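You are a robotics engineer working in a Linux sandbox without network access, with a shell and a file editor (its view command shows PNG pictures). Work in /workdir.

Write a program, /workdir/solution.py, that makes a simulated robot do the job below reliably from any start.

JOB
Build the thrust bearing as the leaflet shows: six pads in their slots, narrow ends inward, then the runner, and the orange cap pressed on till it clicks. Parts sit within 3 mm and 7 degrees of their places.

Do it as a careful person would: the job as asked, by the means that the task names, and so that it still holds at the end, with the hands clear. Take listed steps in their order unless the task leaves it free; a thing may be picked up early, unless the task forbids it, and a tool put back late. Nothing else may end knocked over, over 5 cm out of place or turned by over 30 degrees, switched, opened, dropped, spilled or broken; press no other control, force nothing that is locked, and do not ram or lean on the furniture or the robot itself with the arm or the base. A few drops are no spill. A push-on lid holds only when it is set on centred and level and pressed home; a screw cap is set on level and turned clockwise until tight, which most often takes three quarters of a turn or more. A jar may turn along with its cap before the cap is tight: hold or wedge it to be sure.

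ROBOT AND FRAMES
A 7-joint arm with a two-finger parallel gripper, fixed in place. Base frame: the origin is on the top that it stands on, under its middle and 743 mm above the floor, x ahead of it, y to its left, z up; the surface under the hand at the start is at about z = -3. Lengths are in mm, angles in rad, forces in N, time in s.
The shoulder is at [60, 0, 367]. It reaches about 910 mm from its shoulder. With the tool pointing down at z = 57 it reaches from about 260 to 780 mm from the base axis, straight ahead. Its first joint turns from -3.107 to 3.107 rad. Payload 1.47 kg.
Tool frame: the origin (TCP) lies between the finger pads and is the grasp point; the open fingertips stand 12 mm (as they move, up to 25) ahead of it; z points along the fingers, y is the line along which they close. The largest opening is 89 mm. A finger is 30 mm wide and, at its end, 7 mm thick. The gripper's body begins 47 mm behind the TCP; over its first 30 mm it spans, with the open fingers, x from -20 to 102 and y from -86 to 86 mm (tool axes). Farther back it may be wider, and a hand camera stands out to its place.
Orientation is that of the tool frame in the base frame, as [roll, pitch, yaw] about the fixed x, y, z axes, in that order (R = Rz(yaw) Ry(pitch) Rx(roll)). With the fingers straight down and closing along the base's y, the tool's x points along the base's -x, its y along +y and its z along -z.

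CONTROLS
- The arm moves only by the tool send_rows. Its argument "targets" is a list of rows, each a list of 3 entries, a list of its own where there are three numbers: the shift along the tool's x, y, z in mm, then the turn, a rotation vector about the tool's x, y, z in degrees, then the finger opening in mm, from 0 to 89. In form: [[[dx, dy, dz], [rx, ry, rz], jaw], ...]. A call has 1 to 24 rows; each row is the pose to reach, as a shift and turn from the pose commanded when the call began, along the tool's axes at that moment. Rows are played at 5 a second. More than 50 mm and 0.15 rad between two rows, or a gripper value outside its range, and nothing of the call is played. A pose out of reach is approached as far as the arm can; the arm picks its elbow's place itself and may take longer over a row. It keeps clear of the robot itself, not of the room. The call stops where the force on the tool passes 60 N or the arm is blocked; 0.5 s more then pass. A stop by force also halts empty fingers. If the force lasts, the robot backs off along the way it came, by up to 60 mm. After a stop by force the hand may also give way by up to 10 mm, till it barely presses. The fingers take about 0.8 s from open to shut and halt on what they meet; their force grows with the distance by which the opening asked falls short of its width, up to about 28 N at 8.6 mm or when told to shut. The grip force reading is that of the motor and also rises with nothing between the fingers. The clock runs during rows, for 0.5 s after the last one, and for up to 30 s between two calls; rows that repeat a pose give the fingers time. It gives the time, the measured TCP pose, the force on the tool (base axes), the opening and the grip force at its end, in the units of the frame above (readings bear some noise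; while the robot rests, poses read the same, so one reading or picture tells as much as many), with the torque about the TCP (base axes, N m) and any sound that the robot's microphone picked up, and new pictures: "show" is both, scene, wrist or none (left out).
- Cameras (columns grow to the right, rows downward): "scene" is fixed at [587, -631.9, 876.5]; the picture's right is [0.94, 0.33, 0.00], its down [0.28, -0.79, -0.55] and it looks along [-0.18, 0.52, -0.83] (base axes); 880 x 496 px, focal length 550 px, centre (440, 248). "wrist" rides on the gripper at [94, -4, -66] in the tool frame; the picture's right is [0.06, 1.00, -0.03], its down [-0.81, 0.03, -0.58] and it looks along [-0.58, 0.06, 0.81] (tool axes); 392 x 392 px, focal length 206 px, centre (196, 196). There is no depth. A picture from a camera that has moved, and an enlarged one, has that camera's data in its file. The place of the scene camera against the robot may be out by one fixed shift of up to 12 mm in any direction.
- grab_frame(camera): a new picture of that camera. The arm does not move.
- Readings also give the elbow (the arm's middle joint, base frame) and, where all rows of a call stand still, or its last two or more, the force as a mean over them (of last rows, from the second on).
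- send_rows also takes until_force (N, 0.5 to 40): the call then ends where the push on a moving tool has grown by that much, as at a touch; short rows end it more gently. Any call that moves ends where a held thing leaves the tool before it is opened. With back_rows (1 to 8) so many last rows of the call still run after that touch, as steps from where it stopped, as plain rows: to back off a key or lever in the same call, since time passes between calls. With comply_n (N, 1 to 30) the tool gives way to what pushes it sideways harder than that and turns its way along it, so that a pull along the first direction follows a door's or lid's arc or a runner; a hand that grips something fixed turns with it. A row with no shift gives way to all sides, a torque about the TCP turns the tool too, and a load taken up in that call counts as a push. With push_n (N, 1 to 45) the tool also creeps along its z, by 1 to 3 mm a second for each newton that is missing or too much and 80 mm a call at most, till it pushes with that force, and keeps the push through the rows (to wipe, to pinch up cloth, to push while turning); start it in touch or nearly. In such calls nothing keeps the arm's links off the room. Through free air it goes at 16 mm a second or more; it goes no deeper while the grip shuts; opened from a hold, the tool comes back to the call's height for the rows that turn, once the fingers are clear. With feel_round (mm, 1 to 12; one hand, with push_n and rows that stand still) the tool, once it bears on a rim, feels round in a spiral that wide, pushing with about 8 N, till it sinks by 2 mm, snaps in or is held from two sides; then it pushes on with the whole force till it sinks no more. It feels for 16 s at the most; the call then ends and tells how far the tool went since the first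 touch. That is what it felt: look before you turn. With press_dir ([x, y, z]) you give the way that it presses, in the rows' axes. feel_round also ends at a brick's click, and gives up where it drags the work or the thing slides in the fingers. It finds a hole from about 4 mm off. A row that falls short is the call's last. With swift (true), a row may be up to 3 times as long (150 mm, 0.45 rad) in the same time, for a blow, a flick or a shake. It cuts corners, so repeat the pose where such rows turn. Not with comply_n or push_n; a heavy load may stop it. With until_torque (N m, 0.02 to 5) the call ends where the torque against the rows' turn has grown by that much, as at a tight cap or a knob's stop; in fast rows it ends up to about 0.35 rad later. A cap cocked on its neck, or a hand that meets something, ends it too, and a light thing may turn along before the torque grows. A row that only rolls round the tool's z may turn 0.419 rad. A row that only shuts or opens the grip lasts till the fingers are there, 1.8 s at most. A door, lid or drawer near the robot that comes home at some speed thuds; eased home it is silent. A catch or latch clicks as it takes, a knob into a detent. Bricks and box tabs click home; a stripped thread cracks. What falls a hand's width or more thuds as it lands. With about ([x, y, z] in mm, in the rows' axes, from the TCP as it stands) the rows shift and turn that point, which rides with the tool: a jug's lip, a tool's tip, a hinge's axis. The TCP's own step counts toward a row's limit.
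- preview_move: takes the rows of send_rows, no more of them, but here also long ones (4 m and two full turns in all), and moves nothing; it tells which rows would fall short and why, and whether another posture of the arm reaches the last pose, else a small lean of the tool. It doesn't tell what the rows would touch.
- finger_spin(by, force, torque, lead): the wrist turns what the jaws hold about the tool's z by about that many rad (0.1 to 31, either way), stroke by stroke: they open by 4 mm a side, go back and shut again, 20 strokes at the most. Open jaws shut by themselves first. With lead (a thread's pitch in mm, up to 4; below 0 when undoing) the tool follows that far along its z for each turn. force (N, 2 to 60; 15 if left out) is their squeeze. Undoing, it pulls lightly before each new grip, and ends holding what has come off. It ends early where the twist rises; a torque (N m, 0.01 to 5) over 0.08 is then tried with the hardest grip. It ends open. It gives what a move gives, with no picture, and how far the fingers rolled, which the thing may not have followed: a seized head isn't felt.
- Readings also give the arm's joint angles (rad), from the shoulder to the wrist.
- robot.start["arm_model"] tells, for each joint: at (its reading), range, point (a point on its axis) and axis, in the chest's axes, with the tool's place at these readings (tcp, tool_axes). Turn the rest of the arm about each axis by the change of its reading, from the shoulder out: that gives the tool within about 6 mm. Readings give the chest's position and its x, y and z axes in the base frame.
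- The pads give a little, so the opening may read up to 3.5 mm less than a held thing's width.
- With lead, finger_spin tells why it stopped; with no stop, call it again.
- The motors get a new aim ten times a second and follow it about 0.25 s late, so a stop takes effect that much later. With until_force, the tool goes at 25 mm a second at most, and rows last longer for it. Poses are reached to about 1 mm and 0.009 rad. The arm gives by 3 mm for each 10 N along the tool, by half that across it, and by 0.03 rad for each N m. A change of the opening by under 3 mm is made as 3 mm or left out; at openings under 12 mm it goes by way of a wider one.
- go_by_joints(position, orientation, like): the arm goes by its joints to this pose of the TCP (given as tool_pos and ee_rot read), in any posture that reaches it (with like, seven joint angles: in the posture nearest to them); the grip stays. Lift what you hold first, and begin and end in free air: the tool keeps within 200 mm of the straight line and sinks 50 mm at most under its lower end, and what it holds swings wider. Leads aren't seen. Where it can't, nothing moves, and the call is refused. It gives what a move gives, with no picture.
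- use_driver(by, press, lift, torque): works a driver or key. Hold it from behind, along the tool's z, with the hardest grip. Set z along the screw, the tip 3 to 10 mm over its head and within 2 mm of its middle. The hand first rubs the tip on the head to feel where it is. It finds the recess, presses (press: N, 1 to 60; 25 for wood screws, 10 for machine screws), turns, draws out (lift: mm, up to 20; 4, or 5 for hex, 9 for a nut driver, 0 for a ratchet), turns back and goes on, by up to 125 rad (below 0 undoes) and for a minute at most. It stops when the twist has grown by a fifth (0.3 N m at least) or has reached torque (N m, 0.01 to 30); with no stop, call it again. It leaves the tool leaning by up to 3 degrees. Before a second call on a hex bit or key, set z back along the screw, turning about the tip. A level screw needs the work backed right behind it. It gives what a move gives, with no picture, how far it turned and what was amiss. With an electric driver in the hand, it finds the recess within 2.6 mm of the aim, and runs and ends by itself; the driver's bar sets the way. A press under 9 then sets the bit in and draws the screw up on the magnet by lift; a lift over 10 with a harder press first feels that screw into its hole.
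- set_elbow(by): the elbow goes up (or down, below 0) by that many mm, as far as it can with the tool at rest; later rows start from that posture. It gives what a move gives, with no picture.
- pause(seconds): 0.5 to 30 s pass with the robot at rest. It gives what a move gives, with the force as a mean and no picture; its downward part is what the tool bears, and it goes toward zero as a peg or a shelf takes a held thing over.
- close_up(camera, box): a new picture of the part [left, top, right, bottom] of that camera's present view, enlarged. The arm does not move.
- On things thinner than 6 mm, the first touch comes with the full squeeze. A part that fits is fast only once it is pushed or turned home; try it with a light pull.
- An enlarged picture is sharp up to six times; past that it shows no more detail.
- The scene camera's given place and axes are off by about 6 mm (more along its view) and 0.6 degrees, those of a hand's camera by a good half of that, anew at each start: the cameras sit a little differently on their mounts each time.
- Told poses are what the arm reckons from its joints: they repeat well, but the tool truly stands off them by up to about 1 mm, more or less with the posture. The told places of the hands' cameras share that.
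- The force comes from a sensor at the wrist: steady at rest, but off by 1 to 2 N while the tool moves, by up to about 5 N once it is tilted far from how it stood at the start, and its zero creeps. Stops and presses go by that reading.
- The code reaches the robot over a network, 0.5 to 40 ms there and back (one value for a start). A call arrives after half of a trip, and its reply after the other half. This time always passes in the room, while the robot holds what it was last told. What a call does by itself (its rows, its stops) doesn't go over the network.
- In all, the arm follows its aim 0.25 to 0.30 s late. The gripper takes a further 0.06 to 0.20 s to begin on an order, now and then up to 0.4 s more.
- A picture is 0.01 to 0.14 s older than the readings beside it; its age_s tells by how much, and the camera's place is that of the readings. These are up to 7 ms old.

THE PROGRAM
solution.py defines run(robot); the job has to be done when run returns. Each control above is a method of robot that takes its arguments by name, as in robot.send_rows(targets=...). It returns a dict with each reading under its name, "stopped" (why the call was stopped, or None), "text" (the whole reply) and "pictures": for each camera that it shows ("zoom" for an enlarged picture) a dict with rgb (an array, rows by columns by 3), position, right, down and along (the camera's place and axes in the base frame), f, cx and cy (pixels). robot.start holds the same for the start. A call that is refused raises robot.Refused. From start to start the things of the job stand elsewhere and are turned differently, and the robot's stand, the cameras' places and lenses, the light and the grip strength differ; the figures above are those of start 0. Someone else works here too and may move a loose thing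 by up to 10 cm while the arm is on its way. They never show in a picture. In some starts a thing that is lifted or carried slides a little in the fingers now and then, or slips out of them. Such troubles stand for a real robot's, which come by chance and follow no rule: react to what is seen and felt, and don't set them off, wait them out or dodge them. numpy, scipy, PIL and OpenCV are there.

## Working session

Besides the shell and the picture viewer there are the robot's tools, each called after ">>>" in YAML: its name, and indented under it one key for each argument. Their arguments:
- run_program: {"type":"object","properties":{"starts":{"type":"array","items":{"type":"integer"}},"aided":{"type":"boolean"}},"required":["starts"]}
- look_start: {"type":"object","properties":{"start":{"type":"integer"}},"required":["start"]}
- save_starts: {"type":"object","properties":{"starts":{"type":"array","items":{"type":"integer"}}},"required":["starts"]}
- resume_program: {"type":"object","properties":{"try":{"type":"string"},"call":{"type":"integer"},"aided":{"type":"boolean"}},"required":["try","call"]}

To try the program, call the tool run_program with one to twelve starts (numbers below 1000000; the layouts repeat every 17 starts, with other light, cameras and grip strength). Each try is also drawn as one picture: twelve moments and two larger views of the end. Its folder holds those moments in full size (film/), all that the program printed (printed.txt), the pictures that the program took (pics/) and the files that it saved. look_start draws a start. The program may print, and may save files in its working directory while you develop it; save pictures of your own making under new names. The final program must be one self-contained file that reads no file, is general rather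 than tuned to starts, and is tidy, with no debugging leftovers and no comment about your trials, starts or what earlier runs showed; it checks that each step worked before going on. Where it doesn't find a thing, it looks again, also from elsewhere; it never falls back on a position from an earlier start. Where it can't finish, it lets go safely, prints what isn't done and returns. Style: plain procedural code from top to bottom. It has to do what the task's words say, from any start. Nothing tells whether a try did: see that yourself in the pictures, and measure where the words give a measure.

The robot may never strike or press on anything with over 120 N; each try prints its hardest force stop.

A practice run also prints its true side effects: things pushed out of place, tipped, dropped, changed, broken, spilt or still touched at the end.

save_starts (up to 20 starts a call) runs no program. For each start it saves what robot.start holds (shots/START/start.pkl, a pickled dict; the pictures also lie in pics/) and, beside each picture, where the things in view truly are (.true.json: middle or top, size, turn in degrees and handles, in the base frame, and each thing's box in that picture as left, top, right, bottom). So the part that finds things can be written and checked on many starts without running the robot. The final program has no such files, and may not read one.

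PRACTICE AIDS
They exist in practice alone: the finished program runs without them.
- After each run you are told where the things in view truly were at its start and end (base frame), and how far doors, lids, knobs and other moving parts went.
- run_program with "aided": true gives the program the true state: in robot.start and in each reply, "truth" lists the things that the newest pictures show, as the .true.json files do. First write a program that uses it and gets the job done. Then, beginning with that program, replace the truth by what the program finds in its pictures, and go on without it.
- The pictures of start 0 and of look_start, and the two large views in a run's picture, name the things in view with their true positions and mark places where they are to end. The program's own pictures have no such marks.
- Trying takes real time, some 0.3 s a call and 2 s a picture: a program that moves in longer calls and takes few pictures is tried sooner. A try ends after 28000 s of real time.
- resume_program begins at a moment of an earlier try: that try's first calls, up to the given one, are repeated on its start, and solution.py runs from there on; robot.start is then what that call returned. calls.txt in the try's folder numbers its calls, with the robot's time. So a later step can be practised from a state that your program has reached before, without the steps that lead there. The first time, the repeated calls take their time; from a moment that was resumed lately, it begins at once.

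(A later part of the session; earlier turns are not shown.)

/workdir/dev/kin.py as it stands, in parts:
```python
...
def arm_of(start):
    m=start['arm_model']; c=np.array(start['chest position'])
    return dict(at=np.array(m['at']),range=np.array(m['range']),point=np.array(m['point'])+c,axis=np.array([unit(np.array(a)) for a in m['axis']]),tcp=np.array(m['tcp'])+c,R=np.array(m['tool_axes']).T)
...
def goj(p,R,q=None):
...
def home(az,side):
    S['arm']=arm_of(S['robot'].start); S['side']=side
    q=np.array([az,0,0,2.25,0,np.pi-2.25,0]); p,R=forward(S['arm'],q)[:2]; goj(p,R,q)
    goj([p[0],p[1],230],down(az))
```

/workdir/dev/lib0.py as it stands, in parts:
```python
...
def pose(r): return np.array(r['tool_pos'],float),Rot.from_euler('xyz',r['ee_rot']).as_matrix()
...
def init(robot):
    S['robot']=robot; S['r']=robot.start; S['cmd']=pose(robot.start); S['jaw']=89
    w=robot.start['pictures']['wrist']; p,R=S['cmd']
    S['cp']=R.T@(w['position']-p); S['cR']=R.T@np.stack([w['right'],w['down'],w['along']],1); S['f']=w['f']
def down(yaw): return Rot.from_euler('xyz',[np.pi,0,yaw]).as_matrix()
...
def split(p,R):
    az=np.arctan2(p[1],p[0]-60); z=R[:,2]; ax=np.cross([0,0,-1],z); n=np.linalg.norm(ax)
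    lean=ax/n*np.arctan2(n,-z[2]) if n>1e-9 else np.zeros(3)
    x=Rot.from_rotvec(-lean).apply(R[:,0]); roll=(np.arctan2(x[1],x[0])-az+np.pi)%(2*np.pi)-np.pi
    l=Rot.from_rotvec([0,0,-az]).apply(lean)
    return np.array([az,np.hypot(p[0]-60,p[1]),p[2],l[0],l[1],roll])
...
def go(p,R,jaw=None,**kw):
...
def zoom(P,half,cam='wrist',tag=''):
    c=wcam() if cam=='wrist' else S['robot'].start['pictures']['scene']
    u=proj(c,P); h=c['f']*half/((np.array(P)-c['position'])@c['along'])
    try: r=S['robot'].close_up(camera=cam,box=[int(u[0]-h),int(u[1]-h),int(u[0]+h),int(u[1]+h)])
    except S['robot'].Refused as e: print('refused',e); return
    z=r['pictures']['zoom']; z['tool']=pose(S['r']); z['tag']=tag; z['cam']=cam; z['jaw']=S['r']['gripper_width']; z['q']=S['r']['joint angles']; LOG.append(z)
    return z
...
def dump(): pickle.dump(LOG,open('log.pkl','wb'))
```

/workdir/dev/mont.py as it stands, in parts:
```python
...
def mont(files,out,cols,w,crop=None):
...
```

View /workdir/pics/a.png

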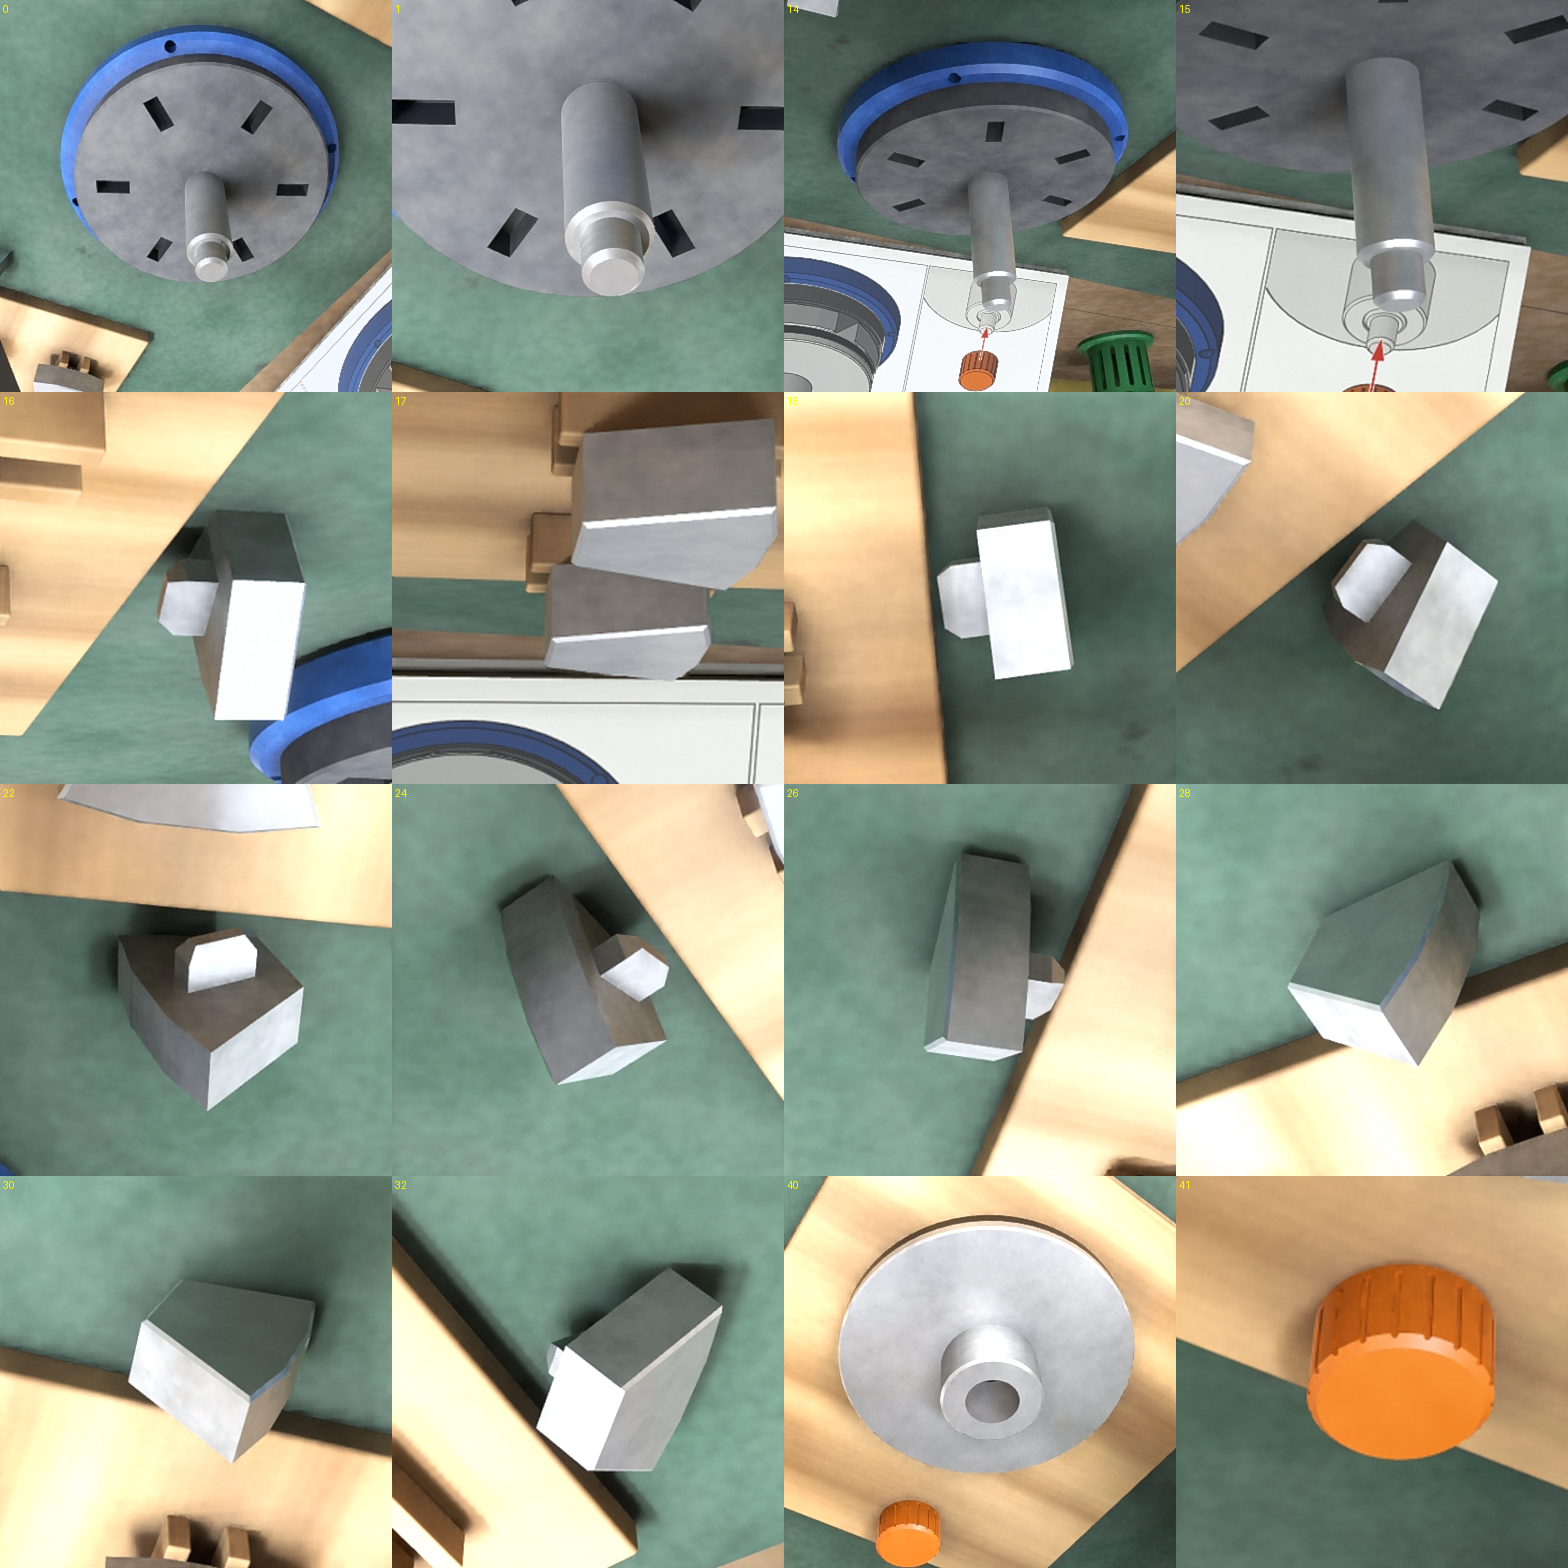

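View /workdir/pics/b.png

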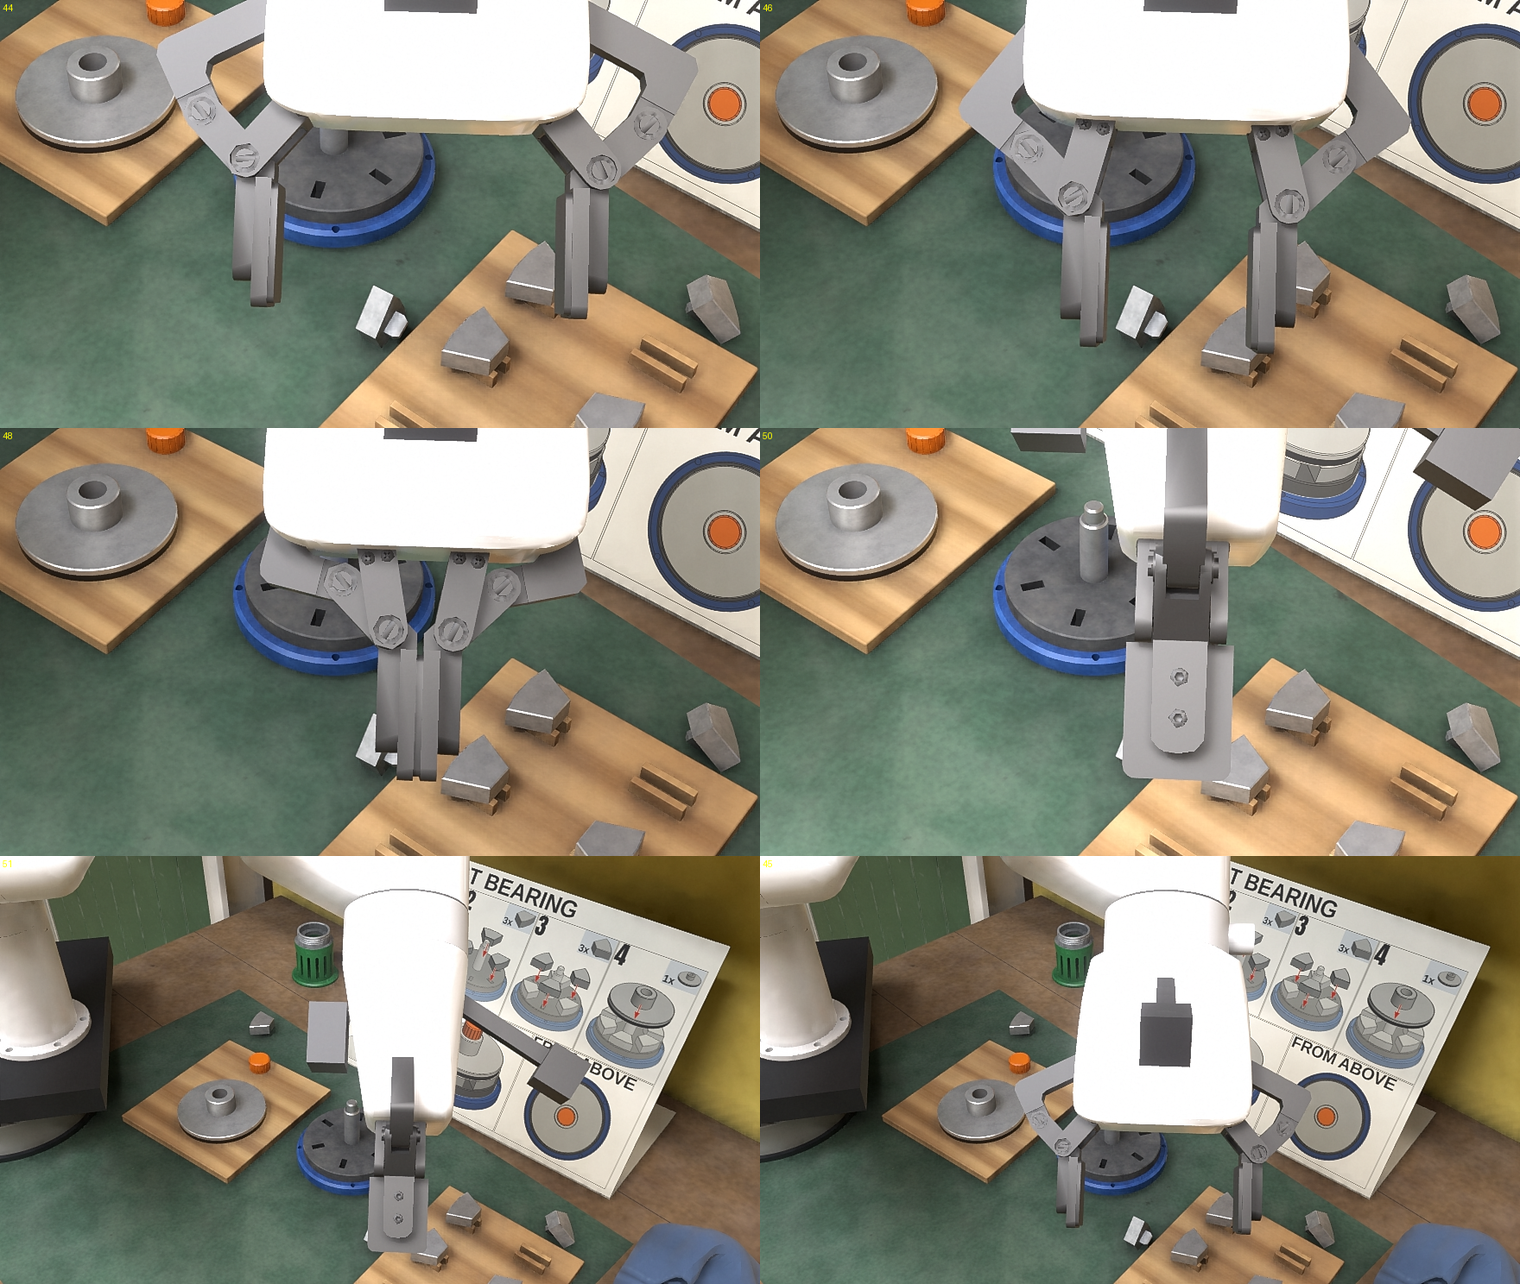

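```bash
cd /workdir; cat > dev/fit0.py <<'EOF'
import numpy as np, cv2, pickle
from scipy.spatial.transform import Rotation as Rot
from PIL import Image, ImageDraw
UP=np.array([0,0,1.])
def unit(v): return v/np.linalg.norm(v,axis=-1,keepdims=True)
def turn(v): return Rot.from_rotvec(v).as_matrix()
def loft(rings):
    V=np.array(rings,float); W=np.roll(V,-1,1); n=V.shape[1]
    side=unit(np.cross(W[:-1]-V[:-1],V[1:]-V[:-1])); cap=np.tile(UP,(1,n,1)); N=np.concatenate([-cap,side,cap])
    f=lambda a,b: np.vstack([a.reshape(-1,3),b.reshape(-1,3)])
    normals=np.vstack([side.reshape(-1,3),-UP,UP]); pts=np.vstack([V[:-1].reshape(-1,3),V[0,0],V[-1,0]])
    return dict(a=f(V,V[:-1]),b=f(W,V[1:]),n1=f(N[:-1],np.roll(side,1,1)),n2=f(N[1:],side),normals=normals,offsets=(normals*pts).sum(1))
def ring(o,z): return np.c_[o,np.full(len(o),z)]
def lathe(*prof):
    t=np.arange(48)*np.pi/24; c=np.c_[np.cos(t),np.sin(t)]*1.002
    return loft([ring(c*r,z) for r,z in prof])
def rect(x0,x1,y): return np.array([[x0,-y],[x1,-y],[x1,y],[x0,y]])
def model(solids,step=2.0,cnt=None):
    a,b,n1,n2=[np.vstack([s[k] for s in solids]) for k in('a','b','n1','n2')]
    L=np.linalg.norm(b-a,axis=1)
    if cnt is None: cnt=np.maximum(1,np.round(L/step)).astype(int)
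    i=np.repeat(np.arange(len(a)),cnt); t=np.concatenate([(np.arange(c)+.5)/c for c in cnt])
    return dict(X=a[i]+(b-a)[i]*t[:,None],T=unit(b-a)[i],n1=n1[i],n2=n2[i],L=(L/cnt)[i],solids=solids,cnt=cnt,edge=i)
def visible(m,eye):
    d=eye-m['X']; f1=(d*m['n1']).sum(1)>0; f2=(d*m['n2']).sum(1)>0
    ok=(f1!=f2)|(f1&((m['n1']*m['n2']).sum(1)<0.9))
    for s in m['solids']:
        h=m['X']@s['normals'].T-s['offsets']+0.15; r=d@s['normals'].T
        t=-h/np.where(r==0,1e-9,r)
        ok&=np.where(r<0,t,0).max(1)>=np.where(r>=0,t,1).min(1)
    return ok
def proj(c,C,z,P):
    d=(P-c)@C; return np.c_[z['cx']+z['f']*d[:,0]/d[:,2],z['cy']+z['f']*d[:,1]/d[:,2]]-0.5
def camera(z,cal):
    C=np.stack([z['right'],z['down'],z['along']],1); R=z['tool'][1]
    return z['position']+R@cal[:3],C@turn(cal[3:6]/100)
def prep(z):
    if 'log' not in z: z['log']=cv2.GaussianBlur(np.log(z['rgb'].astype(np.float32)+40),(0,0),0.7)
def search(z,u,n,sig):
    K=int(np.ceil(2.5*sig))+2; k=np.arange(-K,K+.1,.5); t=n[:,::-1]*[1,-1]
    pr=0
    for s in(-1.5,0,1.5):
        g=(u[:,None]+n[:,None]*k[None,:,None]+t[:,None]*s).astype(np.float32)
        pr=pr+cv2.remap(z['log'],g,None,cv2.INTER_LINEAR,borderMode=cv2.BORDER_REPLICATE)/3
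    g=np.linalg.norm(pr[:,2:]-pr[:,:-2],axis=2); k=k[1:-1]
    pk=(g[:,1:-1]>=g[:,:-2])&(g[:,1:-1]>g[:,2:])
    sc=pk*g[:,1:-1]/(g[:,1:-1]+0.06)*np.exp(-k[1:-1]**2/2/sig**2); j=sc.argmax(1)+1; i=np.arange(len(u))
    a,b,c=g[i,j-1],g[i,j],g[i,j+1]
    return k[j]+.25*(a-c)/np.minimum(a-2*b+c,-1e-6)*(sc.max(1)>0),b**2/(b**2+0.04**2)*(sc.max(1)>0)
def solve(views,build,x,prior,sigmas,verbose=False):
    """build(x,z,cnt)-> model, p, R, cal"""
    x0=x.copy()
    for sig in sigmas:
        obs=[]
        for z in views:
            prep(z); m,p,R,cal=build(x,z,None); c,C=camera(z,cal)
            v=visible(m,R.T@(c-p)); P=m['X']@R.T+p; u=proj(c,C,z,P); v&=((u>3)&(u<np.array(z['rgb'].shape[1::-1])-4)).all(1)
            u=u[v]; t=proj(c,C,z,P[v]+m['T'][v]@R.T)-u; n=unit(t)[:,::-1]*[1,-1]; ppm=z['f']/((p-c)@C[:,2])
            off,w=search(z,u,n,max(sig*ppm,0.8)); w=w*m['L'][v]*np.linalg.norm(t,axis=1)/ppm/(1+(off/ppm/(0.5*sig))**2)
            obs.append((z,v,u+n*off[:,None],n*np.sqrt(w)[:,None]/ppm,m['cnt'],w))
        def res(x):
            o=[]
            for z,v,tg,n,cnt,w in obs:
                m,p,R,cal=build(x,z,cnt); c,C=camera(z,cal); o.append(((proj(c,C,z,m['X'][v]@R.T+p)-tg)*n).sum(1))
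            return np.concatenate(o+[(x-x0)/prior*0.5])
        r=res(x); J=np.stack([(res(x+e*1e-3)-r)/1e-3 for e in np.eye(len(x))],1)
        x=x-np.linalg.lstsq(J,r,rcond=None)[0]
    print('rms',np.sqrt((r**2).sum()/sum(o[5].sum() for o in obs)))
    return x
def draw(z,m,p,R,cal,k=2):
    c,C=camera(z,cal); v=visible(m,R.T@(c-p)); u=(proj(c,C,z,m['X'][v]@R.T+p)+.5)*k
    I=Image.fromarray(z['rgb']); I=I.resize((I.width*k,I.height*k),Image.LANCZOS); D=ImageDraw.Draw(I)
    for a,b in u: D.rectangle([a-1,b-1,a,b],fill=(255,0,0))
    return I
EOF
cat > dev/m1.py <<'EOF'
import sys; sys.path.insert(0,'dev')
from fit0 import *; from mont import mont; import geo
from functools import lru_cache
np.set_printoptions(suppress=True,precision=2,linewidth=150)
L=pickle.load(open('runs/009_start8/log.pkl','rb'))
print(geo.tri([(L[1],219,272),(L[15],222,303)]), [geo.onz(L[0],u,v,14) for u,v in((113,186),(292,190),(159,113))])
V=L[:16]
cache={}
def carrier(d,cnt):
    key=(tuple(d),None if cnt is None else cnt.tobytes())
    if key not in cache:
        rb,zb0,zb1,cb,rd,cd,s0,s1,sw,rp,hp,cp,rn,hn,cn=d
        S=[lathe((rb,zb0),(rb,zb1-cb),(rb-cb,zb1)),lathe((rd,zb1),(rd,-cd),(rd-cd,0)),lathe((rp,0),(rp,hp-cp),(rp-cp,hp)),lathe((rn,hp),(rn,hn-cn),(rn-cn,hn))]
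        for k in range(6):
            o=rect(s0,s1,sw)@turn([0,0,k*np.pi/3])[:2,:2].T; S.append(loft([ring(o,-1),ring(o,0)]))
        cache[key]=model(S,2,cnt)
    return cache[key]
def build(x,z,cnt): return carrier(x[10:],cnt),x[:3],turn([0,0,x[3]/50]),x[4:10]
x=np.r_[417,-188,14,np.radians(125)*50,np.zeros(6),67,-21,-10,1.5,57,1,32,47,3.3,8.2,55,1.5,5.8,67,1]
pr=np.r_[10,10,10,10,3,3,3,.6,.6,.6,np.full(15,.02)]
x=solve(V,build,x,pr,[4,3,3,2,2]); print(x)
pr[10:]=1
x=solve(V,build,x,pr,[1.5,1.5,1,1,.7,.5,.4,.3,.3]); print(x)
np.save('dev/x1.npy',x)
mont([draw(z,*build(x,z,None)) for z in (V[2],V[15])],'pics/a.png',2,784)
EOF
python3 dev/m1.py
```

```text
[ 415.98 -184.9    79.77] [array([ 405.28, -224.12,   14.  ]), array([ 441.28, -149.47,   14.  ]), array([ 381.67, -189.84,   14.  ])]
rms 0.7495913666680764
[ 416.95 -187.35   -3.36  108.97   -9.3    -1.97   12.06    5.52   -0.63    0.26   66.34  -20.96  -10.38    1.6    57.65    0.24   32.06   46.99
    2.59    8.28   55.08    1.35    5.79   66.98    0.89]
rms 0.20249120067811785
[ 416.9  -187.28   -2.55  108.92   -9.23   -2.48   11.44    5.4    -0.55    0.47   65.81  -16.09  -10.92    1.1    57.81    0.01   33.04   46.58
    1.39    8.64   56.64    1.22    5.68   67.63    1.31]
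```

View /workdir/pics/a.png

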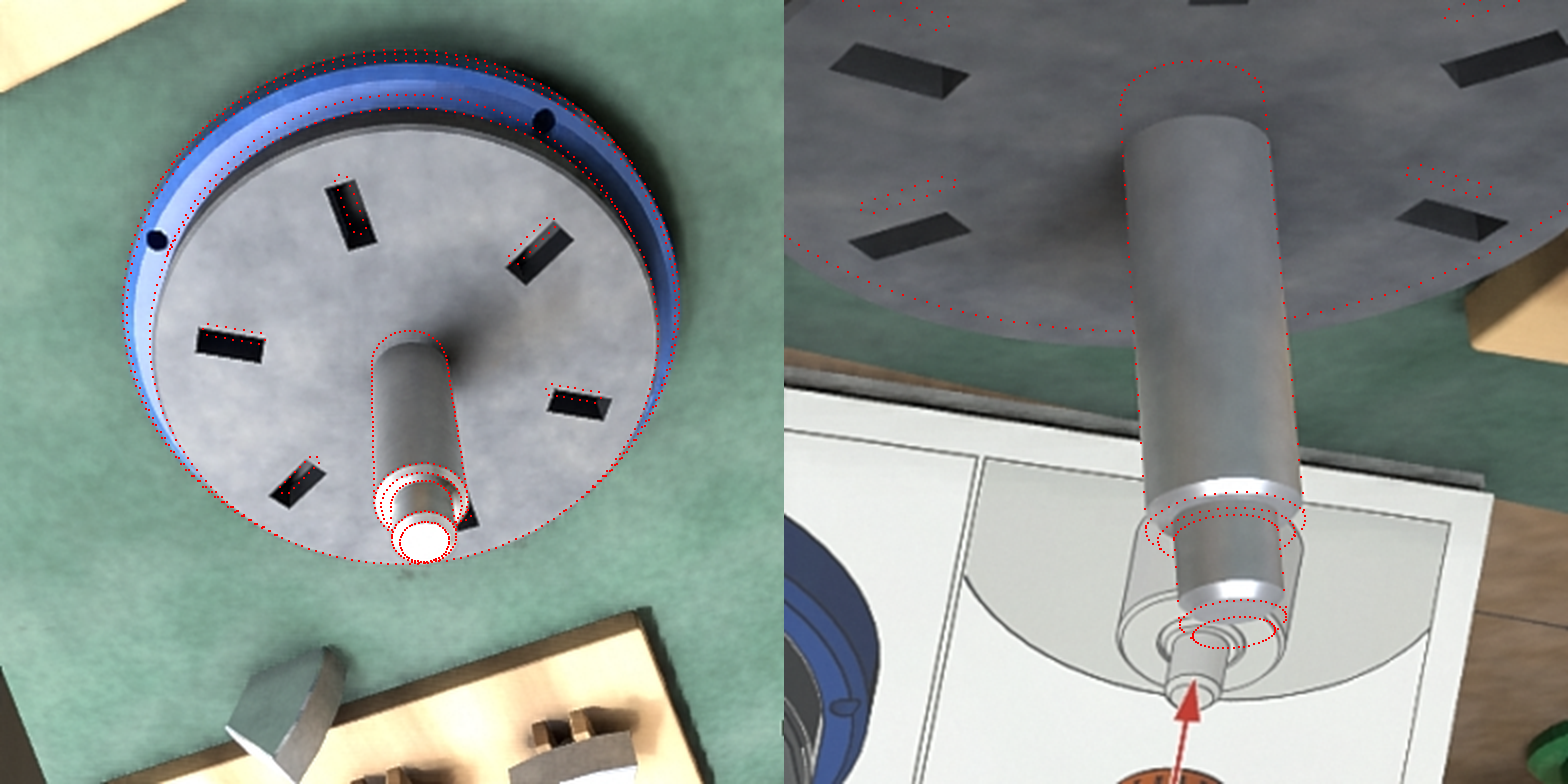

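```bash
cd /workdir; sed -i 's/^x=np.r_\[417.*/x=np.r_[417,-187.5,20,np.radians(125)*50,np.zeros(6),67,-27,-12,3,56,1,32,47,3.2,8.4,49,1.5,5.7,60,1.2]/; s/^pr=np.r_.*/pr=np.r_[10,10,10,10,1,1,1,.1,.1,.1,np.full(15,.02)]/; s/2,784)/2,560)/' dev/m1.py; python3 dev/m1.py
```

```text
[ 415.98 -184.9    79.77] [array([ 405.28, -224.12,   14.  ]), array([ 441.28, -149.47,   14.  ]), array([ 381.67, -189.84,   14.  ])]
rms 0.593841334516788
[ 416.85 -187.25   17.91  108.68   -0.18   -2.18    0.85    0.98   -0.32    0.19   66.5   -26.9   -12.35    2.31   56.5     0.31   32.26   47.05
    3.15    8.62   48.92    1.44    5.85   59.92    1.19]
rms 0.1859584325697025
[ 416.9  -187.26   18.05  108.63    1.73   -2.48    0.75    0.3    -0.21    0.16   66.56  -24.75  -13.41    1.66   56.87    0.08   33.24   47.4
    3.13    8.81   48.66    1.22    5.9    59.53    1.33]
```

View /workdir/pics/a.png

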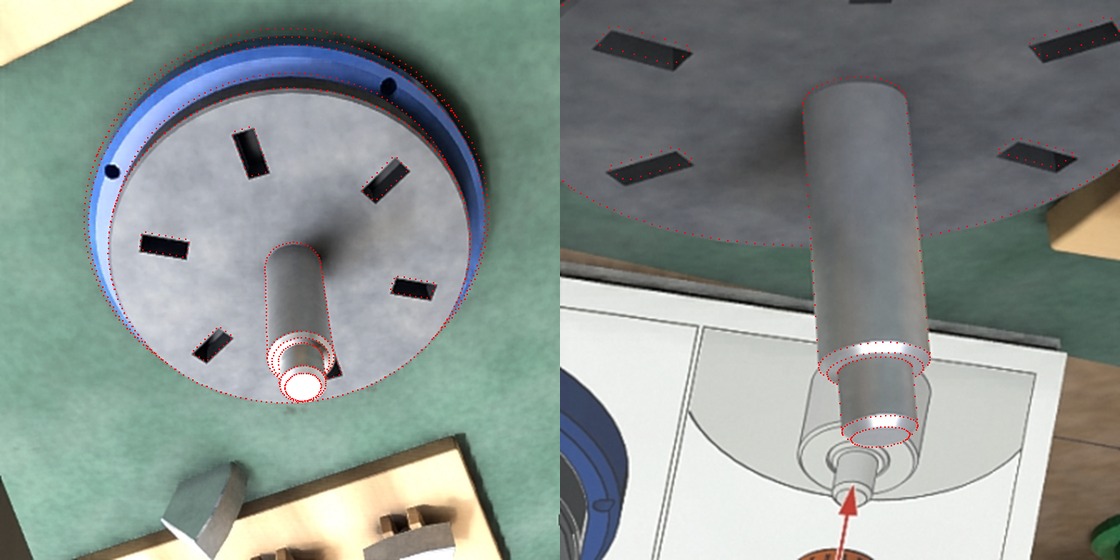

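```bash
cd /workdir; python3 - <<'EOF'
s=open('dev/m1.py').read()
a=s.index('x=np.r_[417'); b=s.index("np.save")
s=s[:a]+'''x=np.r_[416.9,-187.3,20.8,108.63,1.7,-2.5,-1.5,.3,-.2,.16,67,-27.5,-15,2.5,57,1,33.1,47.5,3.2,8.8,49,1.5,5.9,60,1.3]
pr=np.r_[10,10,10,10,3,3,3,.6,.6,.6,np.full(15,.3)]
for k in range(3):
    x=solve(V,build,x,pr,[1,.7,.5,.4,.3,.3]); print(x)
'''+s[b:]
s=s.replace("mont([draw(z,*build(x,z,None)) for z in (V[2],V[15])],'pics/a.png',2,560)","mont([draw(V[14],*build(x,V[14],None),4).crop((200,130,900,730)),draw(V[15],*build(x,V[15],None)).crop((40,40,740,640))],'pics/a.png',2,600)")
open('dev/m1.py','w').write(s)
EOF
python3 dev/m1.py
```

```text
[ 415.98 -184.9    79.77] [array([ 405.28, -224.12,   14.  ]), array([ 441.28, -149.47,   14.  ]), array([ 381.67, -189.84,   14.  ])]
rms 0.15800246821823824
[ 416.93 -187.21   20.88  108.59    4.56   -2.66   -3.53   -0.17   -0.12    0.14   67.65  -26.79  -14.99    1.88   57.82    1.02   33.73   48.06
    3.17    8.99   48.15    1.27    6.03   59.14    1.38]
rms 0.15100309104470871
[ 416.93 -187.21   21.14  108.6     5.21   -2.68   -4.73   -0.19   -0.12    0.12   68.    -26.14  -14.72    1.82   58.09    1.03   33.9    48.3
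    3.18    9.03   48.31    1.25    6.04   59.33    1.37]
rms 0.14940542059315495
[ 416.92 -187.21   21.35  108.61    5.67   -2.7    -5.68   -0.19   -0.11    0.11   68.29  -25.79  -14.7     1.86   58.3     1.02   34.02   48.47
    3.19    9.06   48.47    1.26    6.07   59.53    1.38]
```

View /workdir/pics/a.png

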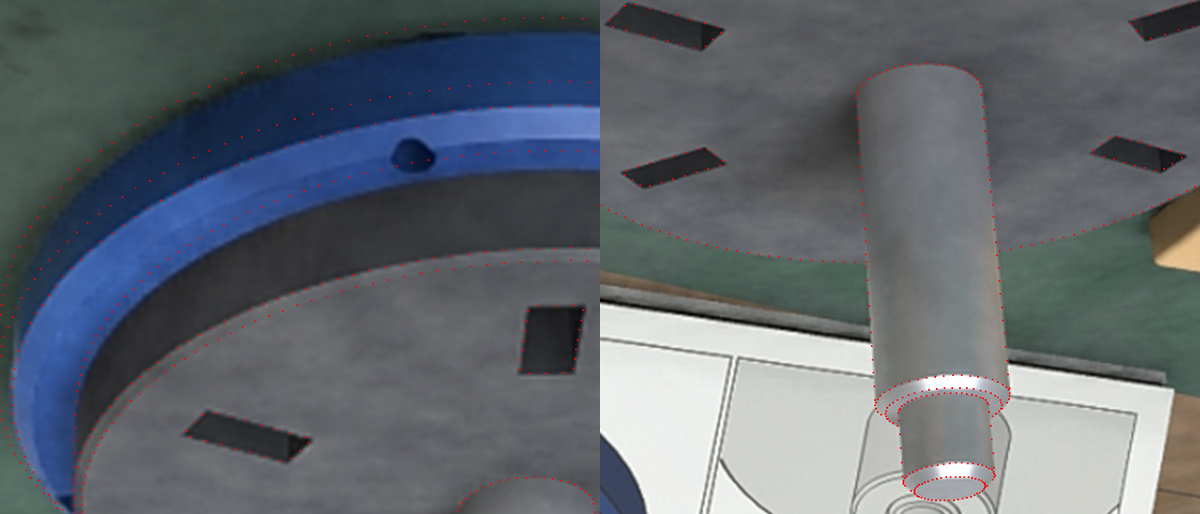

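```bash
cd /workdir; cat dev/lib0.py dev/kin.py | sed "s/^    print('goj.*/    if r['stopped']: print(r['text'])/; s/^    print('go'.*/    pass/" > solution.py; cat >> solution.py <<'EOF'
def run(robot):
    init(robot); t0=time.time()
    home(np.radians(-70),-1)
    C=np.array([417,-188,30.]); n=np.array([.777,.629,0]); t=np.array([.629,-.777,0])
    for yaw,a,b,z in ((-141,-110,-30,160),(-141,110,-30,160),(-141,0,70,190),(39,-110,20,160),(39,110,20,160),(39,0,-110,160),(-51,-110,0,160),(-51,30,-110,160),(129,110,0,160),(129,-30,-110,160),(-141,0,-70,110)):
        P=C+a*t+b*n; P[2]=z
        if goj(P,down(np.radians(yaw))): zoom(C,75,tag='carrier')
    G=C-n*230; G[2]=170
    goj(G,down(np.radians(-51)))
    for jaw in (89,60,40,20,0):
        r=robot.send_rows(targets=[[[0,0,0],[0,0,0],jaw]]); S['r']=r; print(jaw,r['gripper_width'],r['gripper_force'],r['clock'])
        p,R=pose(r)
        for s in ((-1,1) if jaw>30 else (0,)): zoom(p+R@[0,s*jaw/2,8],24,tag='finger')
    for jaw,P in ((0,[417,-187.2,112]),(0,list(C[:2]-n[:2]*56)+[54]),(40,[417,-187.2,112])):
        R=down(np.radians(-141)); P=np.array(P,float)+R[:,1]*(jaw/2+3 if jaw else 0)
        go([P[0],P[1],140],R,jaw); go(P,R)
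        for f in (2,10,20):
            r=robot.send_rows(targets=[[[0,0,k*.7],[0,0,0],jaw] for k in range(1,21)],until_force=f); S['r']=r; S['cmd']=pose(r)
            print(r['tool_pos'],r['ft_force'],r['gripper_width'],r['text'].split('chest axes')[1].split('\n',1)[1:])
        go([P[0],P[1],140],R,jaw); print(S['r']['tool_pos'],P)
    dump(); print('real',time.time()-t0)
EOF
```

```text
(no output)
```

>>> run_program:
  starts: [8]
  aided: true

```text
start 8: the program ran to its end; ended at 83 s after 54 calls; force stops 0; side effects: none; picture: runs/010_start8/film.png
truly, at the start (base frame, mm): pad carrier middle [417.0, -188.0, 37.0], turned 125.0 degrees; thrust pad middle [613.0, -352.0, 5.0], turned -11.0 degrees; thrust pad middle [520.0, -430.0, 16.0], turned -51.0 degrees; thrust pad middle [340.0, 85.0, 5.0], turned 151.0 degrees; thrust pad middle [516.0, -322.0, 16.0], turned 129.0 degrees; thrust pad middle [466.0, -364.0, 16.0], turned 129.0 degrees; thrust pad middle [421.0, -327.0, 8.0], turned 44.0 degrees; carbon runner middle [268.0, -90.0, 21.0], turned 33.0 degrees; orange keeper cap middle [325.0, -7.0, 12.0], turned 77.0 degrees; runner board middle [277.0, -70.0, -1.0], turned 132.0 degrees; thrust bearing leaflet middle [636.0, -94.0, 126.0], turned -51.0 degrees; valve strainer middle [440.0, 224.0, 34.0], turned -14.0 degrees
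truly, at the end (base frame, mm): pad carrier middle [411.0, -179.0, 37.0], turned 125.0 degrees; thrust pad middle [613.0, -352.0, 5.0], turned -11.0 degrees; thrust pad middle [520.0, -430.0, 16.0], turned -51.0 degrees; thrust pad middle [340.0, 85.0, 5.0], turned 151.0 degrees; thrust pad middle [516.0, -322.0, 16.0], turned 129.0 degrees; thrust pad middle [466.0, -364.0, 16.0], turned 129.0 degrees; thrust pad middle [421.0, -327.0, 8.0], turned 44.0 degrees; carbon runner middle [268.0, -90.0, 21.0], turned 33.0 degrees; orange keeper cap middle [325.0, -7.0, 12.0], turned 77.0 degrees; runner board middle [277.0, -70.0, -1.0], turned 132.0 degrees; thrust bearing leaflet middle [636.0, -94.0, 126.0], turned -51.0 degrees; pad board middle [493.0, -397.0, 3.0], turned 129.0 degrees; valve strainer middle [440.0, 224.0, 34.0], turned -14.0 degrees
no posture [-1.70137158  1.44116001  1.71117334  2.23074998 -1.38251542  1.60106577
  3.00204521]
refused -70 is not a number from 0 to 392
refused -71 is not a number from 0 to 392
refused -72 is not a number from 0 to 392
89 88.7 0.1 38.4
60 60.0 0.1 40.0
40 40.1 0.0 41.2
20 19.9 0.1 42.3
0 0.0 22.6 43.5
[416.9, -187.1, 106.0] [0.0, 0.1, 0.3] 0.0 ["stopped in row 11: the force on the tool changed by as much as was asked; the commanded pose now lies on the row's line, as far along as the tool got"]
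[416.9, -187.2, 106.0] [-0.1, -0.1, 0.5] 0.0 ["stopped in row 7: the force on the tool changed by as much as was asked; the commanded pose now lies on the row's line, as far along as the tool got"]
[416.9, -187.2, 106.0] [0.0, -0.2, 0.5] 0.0 ["stopped in row 12: the force on the tool changed by as much as was asked; the commanded pose now lies on the row's line, as far along as the tool got"]
[417.1, -187.0, 139.2] [ 417.  -187.2  112. ]
[373.5, -223.3, 46.1] [0.0, 0.2, 0.4] 0.0 ["stopped in row 14: the force on the tool changed by as much as was asked; the commanded pose now lies on the row's line, as far along as the tool got"]
[373.5, -223.5, 46.1] [-0.1, 0.0, 0.3] 0.0 ["stopped in row 7: the force on the tool changed by as much as was asked; the commanded pose now lies on the row's line, as far along as the tool got"]
[373.9, -223.5, 46.1] [-0.3, -0.1, 0.6] 0.0 ["stopped in row 12: the force on the tool changed by as much as was asked; the commanded pose now lies on the row's line, as far along as the tool got"]
[372.9, -222.5, 140.0] [ 373.488 -223.224   54.   ]
[402.5, -168.7, 105.5] [-0.1, 0.0, 0.5] 40.1 ["stopped in row 11: the force on the tool changed by as much as was asked; the commanded pose now lies on the row's line, as far along as the tool got"]
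[402.5, -169.7, 105.2] [-0.2, 0.4, 2.8] 40.1 ["stopped in row 11: the force on the tool changed by as much as was asked; the commanded pose now lies on the row's line, as far along as the tool got"]
[404.4, -171.0, 93.8] [2.4, -2.7, 6.3] 42.8 []
[400.3, -167.2, 136.8] [ 402.52563101 -169.32564289  112.        ]
real 78.9331316947937
```

```bash
cd /workdir; python3 - <<'EOF'
s=open('dev/m1.py').read()
s=s.replace("V=L[:16]","L2=pickle.load(open('runs/010_start8/log.pkl','rb')); V=L[:16]+[z for z in L2 if z['tag']=='carrier']")
s=s.replace("lathe((rb,zb0),(rb,zb1-cb),(rb-cb,zb1)),","").replace("1.7,-2.5,-1.5,.3,-.2,.16","4,-2.6,-3,-.15,-.12,.13").replace("np.full(15,.3)","np.full(15,1.)")
open('dev/m1.py','w').write(s)
EOF
python3 dev/m1.py | tail -4
cat > dev/m2.py <<'EOF'
import sys; sys.path.insert(0,'dev')
from fit0 import *; from mont import mont; import geo
np.set_printoptions(suppress=True,precision=2,linewidth=150)
L=pickle.load(open('runs/009_start8/log.pkl','rb')); cal=np.load('dev/x1.npy')[4:10]
cache={}
def pad(d,cnt):
    key=(tuple(d),None if cnt is None else cnt.tobytes())
    if key not in cache:
        xi,yi,xc,yc,xo,yo,h,c,dxi,dyi,dxc,dyc,dxo,dyo,tl,tw,th,tc,tl2,tw2=d
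        o=lambda xi,yi,xc,yc,xo,yo: np.array([[xi,-yi],[xc,-yc],[xo,-yo],[xo,yo],[xc,yc],[xi,yi]])
        O=o(*d[:6])
        cache[key]=model([loft([ring(O,0),ring(O,h-c),ring(o(*(d[:6]+d[8:14])),h)]),loft([ring(rect(-tl2,tl2,tw2),-th),ring(rect(-tl,tl,tw),tc-th),ring(rect(-tl,tl,tw),0)])],1.2,cnt)
    return cache[key]
def cc(z):
    c,C=camera(z,cal); return dict(z,position=c,right=C[:,0],down=C[:,1],along=C[:,2])
a=np.radians(23)
# corners of the upper side face of the lying pad
P=[geo.tri([(cc(L[18]),*p),(cc(L[22]),*q)]) for p,q in(((193,135),(303,204)),((212,286),(211,268)),((287,274),(208,324)),((267,128),(299,258)))]
print(P)
ez=unit(P[2]-P[1]+P[3]-P[0]); es=unit(P[1]-P[0]); en=np.cross(ez,es); sg=np.sign(en[2]); ex=es*np.cos(a)-sg*en*np.sin(a); ex=unit(ex-ez*(ex@ez))
RA=np.stack([ex,np.cross(ez,ex),ez],1); pA=P[1]-RA@[10,sg*21,0]
RB=turn([0,0,np.radians(129)]); pB=np.array([516,-322,12.5])
V=[z for z in L if z['tag'] in('padA','padB')]; V=V[:1]+V[2:]
def build(x,z,cnt):
    if z['tag']=='padA': return pad(x[12:],cnt),pA+x[:3],turn(x[3:6]/20)@RA,cal
    return pad(x[12:],cnt),pB+x[6:9],turn(x[9:12]/20)@RB,cal
x=np.r_[np.zeros(12),-14.5,10,10,21,13.6,7.2,15,1,.6,-.6,-.5,-.8,-.6,-.3,6.6,2.7,8.2,2,4.8,1.2]
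pr=np.r_[np.full(12,10),np.full(20,.02)]
x=solve(V,build,x,pr,[3,2,2,1.5,1]); print(x)
pr[12:]=.5
for k in range(2): x=solve(V,build,x,pr,[1,.7,.5,.4,.3,.25,.2,.2]); print(x)
print(Rot.from_matrix(turn(x[3:6]/20)@RA).as_matrix()[2],pA+x[:3],pB+x[6:9])
mont([draw(L[i],*build(x,L[i],None),3).crop((200,200,1000,1050)) for i in (16,22,24,28,23,33)],'pics/a.png',3,450)
EOF
python3 dev/m2.py
```

```text
    3.24    9.15   48.74    1.29    6.13   59.89    1.42]
rms 0.13136415944853563
[ 416.84 -187.21   22.02  108.73    7.07   -3.02   -7.76   -0.33    0.03   -0.12   67.    -27.5   -11.94    2.5    58.8     1.05   34.28   48.89
    3.24    9.15   48.74    1.29    6.13   59.89    1.42]
[array([ 410.25, -339.63,   10.75]), array([ 423.87, -326.57,   31.32]), array([ 414.33, -316.97,   30.83]), array([ 400.88, -330.18,   11.17])]
rms 0.3305784818118554
[ -0.22  -0.89   0.16  -0.35   0.24  -0.18  -0.09   0.79   0.71   0.08  -0.01   0.14 -14.56   9.9   10.15  20.92  13.54   7.2   14.89   0.97   0.56
  -0.61  -0.47  -0.8   -0.6   -0.3    6.62   2.72   8.22   2.     4.8    1.2 ]
rms 0.098446447263366
[ -0.87  -1.01  -0.01  -0.13   0.23  -0.07   0.26   0.31   1.12   0.    -0.02   0.12 -14.29   9.65  11.16  20.81  13.88   7.64  14.36   0.78   0.66
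  -0.53  -0.49  -1.01  -0.68  -0.23   7.18   3.02   9.09   2.72   5.01   1.34]
rms 0.08992795542837106
[ -0.9   -1.03  -0.02  -0.13   0.22  -0.06   0.3    0.27   1.13   0.    -0.02   0.12 -14.24   9.65  11.22  20.81  13.92   7.88  14.35   0.78   0.67
  -0.52  -0.51  -1.03  -0.69  -0.19   7.2    3.03   9.16   2.92   5.03   1.36]
[ 0.4  -0.92  0.  ] [ 422.73 -327.93    8.04] [ 516.3  -321.73   13.63]
```

View /workdir/pics/a.png

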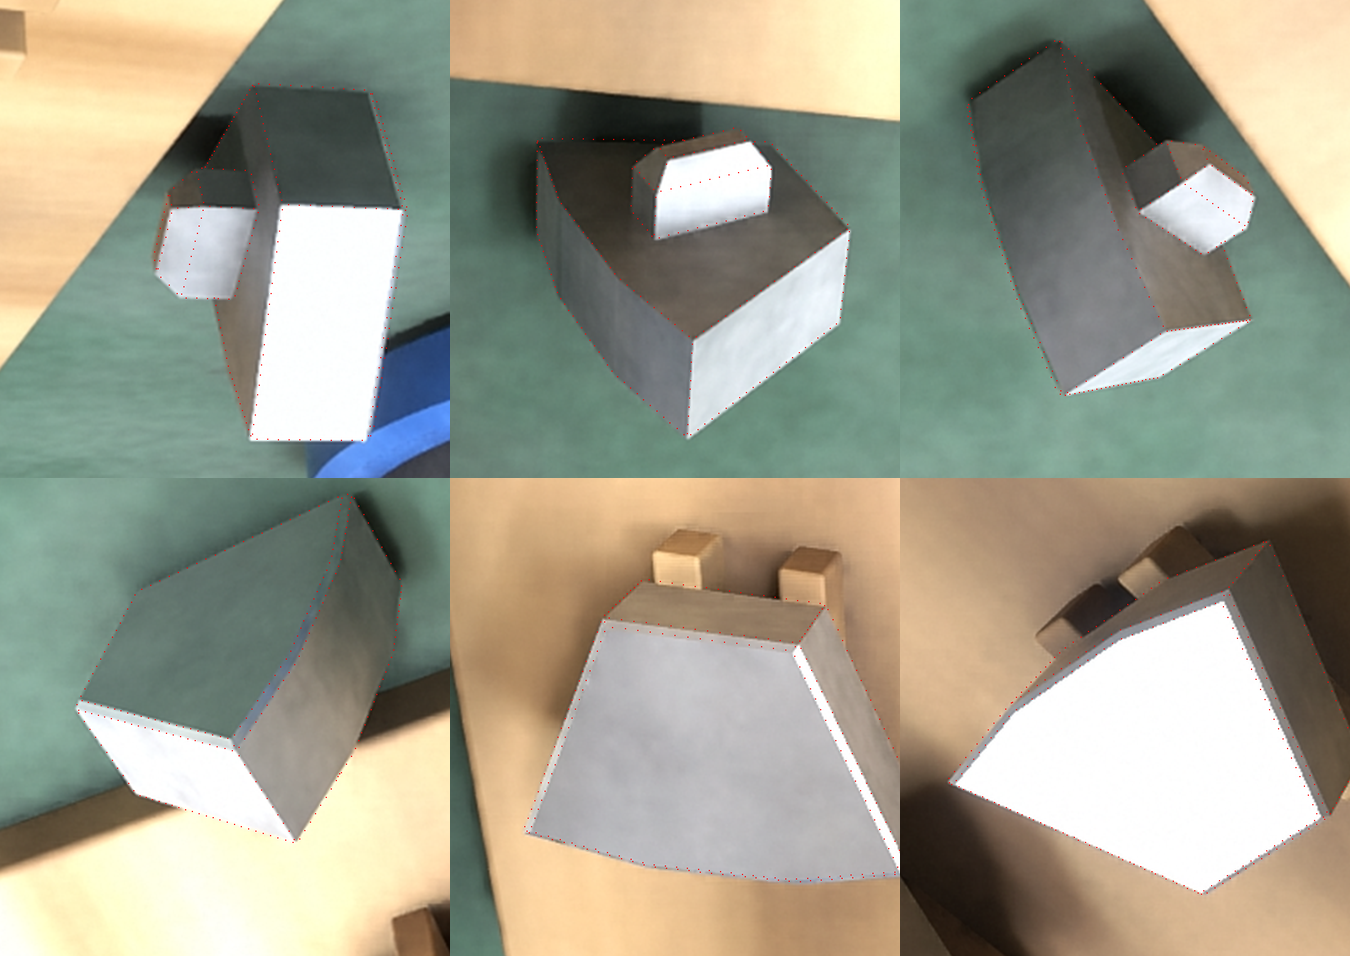

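```bash
cd /workdir; cat > dev/m3.py <<'EOF'
import sys; sys.path.insert(0,'dev')
from fit0 import *; from mont import mont; import geo
np.set_printoptions(suppress=True,precision=2,linewidth=150)
L=pickle.load(open('runs/009_start8/log.pkl','rb')); cal=np.load('dev/x1.npy')[4:10]
L2=pickle.load(open('runs/010_start8/log.pkl','rb'))
def b1(x,z,cnt):
    R,h0,h1,c,r,H,c2,rb=x[3:]
    return model([lathe((R,0),(R,h0)),lathe((R,h0),(R,h1-c),(R-c,h1)),lathe((r,h1),(r,H-c2),(r-c2,H)),lathe((rb,H-1),(rb,H))],2,cnt),x[:3],np.eye(3),cal
V=[z for z in L if z['tag']=='runner']
x=solve(V,b1,np.r_[268,-90,4.3,56,7,13,1,18,33.3,1,9.6],np.r_[3,3,.1,np.ones(8)],[2,2,1.5,1,1,.7,.5,.4,.3]); print(x)
ims=[draw(z,*b1(x,z,None)) for z in V]
def b2(x,z,cnt):
    R,H,c=x[3:]
    return model([lathe((R,0),(R,H-c),(R-c,H))],2,cnt),x[:3],np.eye(3),cal
V=[z for z in L if z['tag']=='cap']
x=solve(V,b2,np.r_[325,-7,4.3,14,16,1],np.r_[3,3,1,np.ones(3)],[2,1.5,1,1,.7,.5,.4,.3]); print(x)
ims+=[draw(z,*b2(x,z,None)) for z in V[:1]]
F=[z for z in L2 if z['tag']=='finger']
for z in (F[0],F[5],F[6]):
    j=z['jaw']/2; tip=np.sqrt(55**2-(j-9)**2)-29.9
    m=model([loft([ring(rect(-15,15,3)+[0,s*(j+3)],tip-38),ring(rect(-15,15,3)+[0,s*(j+3)],tip)]) for s in(-1,1)],1)
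    z['rgb']=(255*(z['rgb']/255)**.5).astype(np.uint8)
    ims.append(draw(z,m,*z['tool'],cal))
mont(ims,'pics/a.png',3,420)
s=geo.cam('shots/8/pics/000_scene.json')
print('plate',[geo.onz(s,u,v,100).round() for u,v in((228,93),(221,231),(0,247),(50,115))],[geo.onz(s,221,246,z).round() for z in(60,70,80)])
s=geo.cam('shots/2/pics/000_scene.json')
print('plate',[geo.onz(s,u,v,100).round() for u,v in((131,105),(168,200),(365,124),(316,55))],[geo.onz(s,175,214,z).round() for z in(60,70,80)])
s=geo.cam('shots/8/pics/000_scene.json'); a=np.radians(-51); t=np.array([np.cos(a),np.sin(a),0]); n=np.array([-t[1],t[0],0])
print('leaflet',geo.proj(s,[np.array([636,-94,0])+i*210*t+j*n+[0,0,z] for i in(-1,1) for j,z in((-96.5,-7),(96.5,259))]),'seen (421,196) (484,9) (665,320) (768,101)')
EOF
python3 dev/m3.py
```

```text
rms 0.11012497837369435
[268.15 -90.11   4.45  55.82   5.54  10.83   0.77  18.27  33.1    1.04   9.48]
rms 0.07055255797115402
[325.31  -6.96   4.74  14.23  15.81   1.54]
plate [array([156., 245., 100.]), array([ 154., -125.,  100.]), array([-123.,  -99.,  100.]), array([-127.,  232.,  100.])] [array([ 145., -108.,   60.]), array([ 148., -120.,   70.]), array([ 150., -132.,   80.])]
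plate [array([-182., -141.,  100.]), array([ 103., -141.,  100.]), array([ 93., 221., 100.]), array([-158.,  228.,  100.])] [array([  96., -143.,   60.]), array([ 107., -142.,   70.]), array([ 118., -141.,   80.])]
leaflet [[410.83 205.8 ]
 [488.47   8.22]
 [648.19 329.14]
 [762.7   95.47]] seen (421,196) (484,9) (665,320) (768,101)
```

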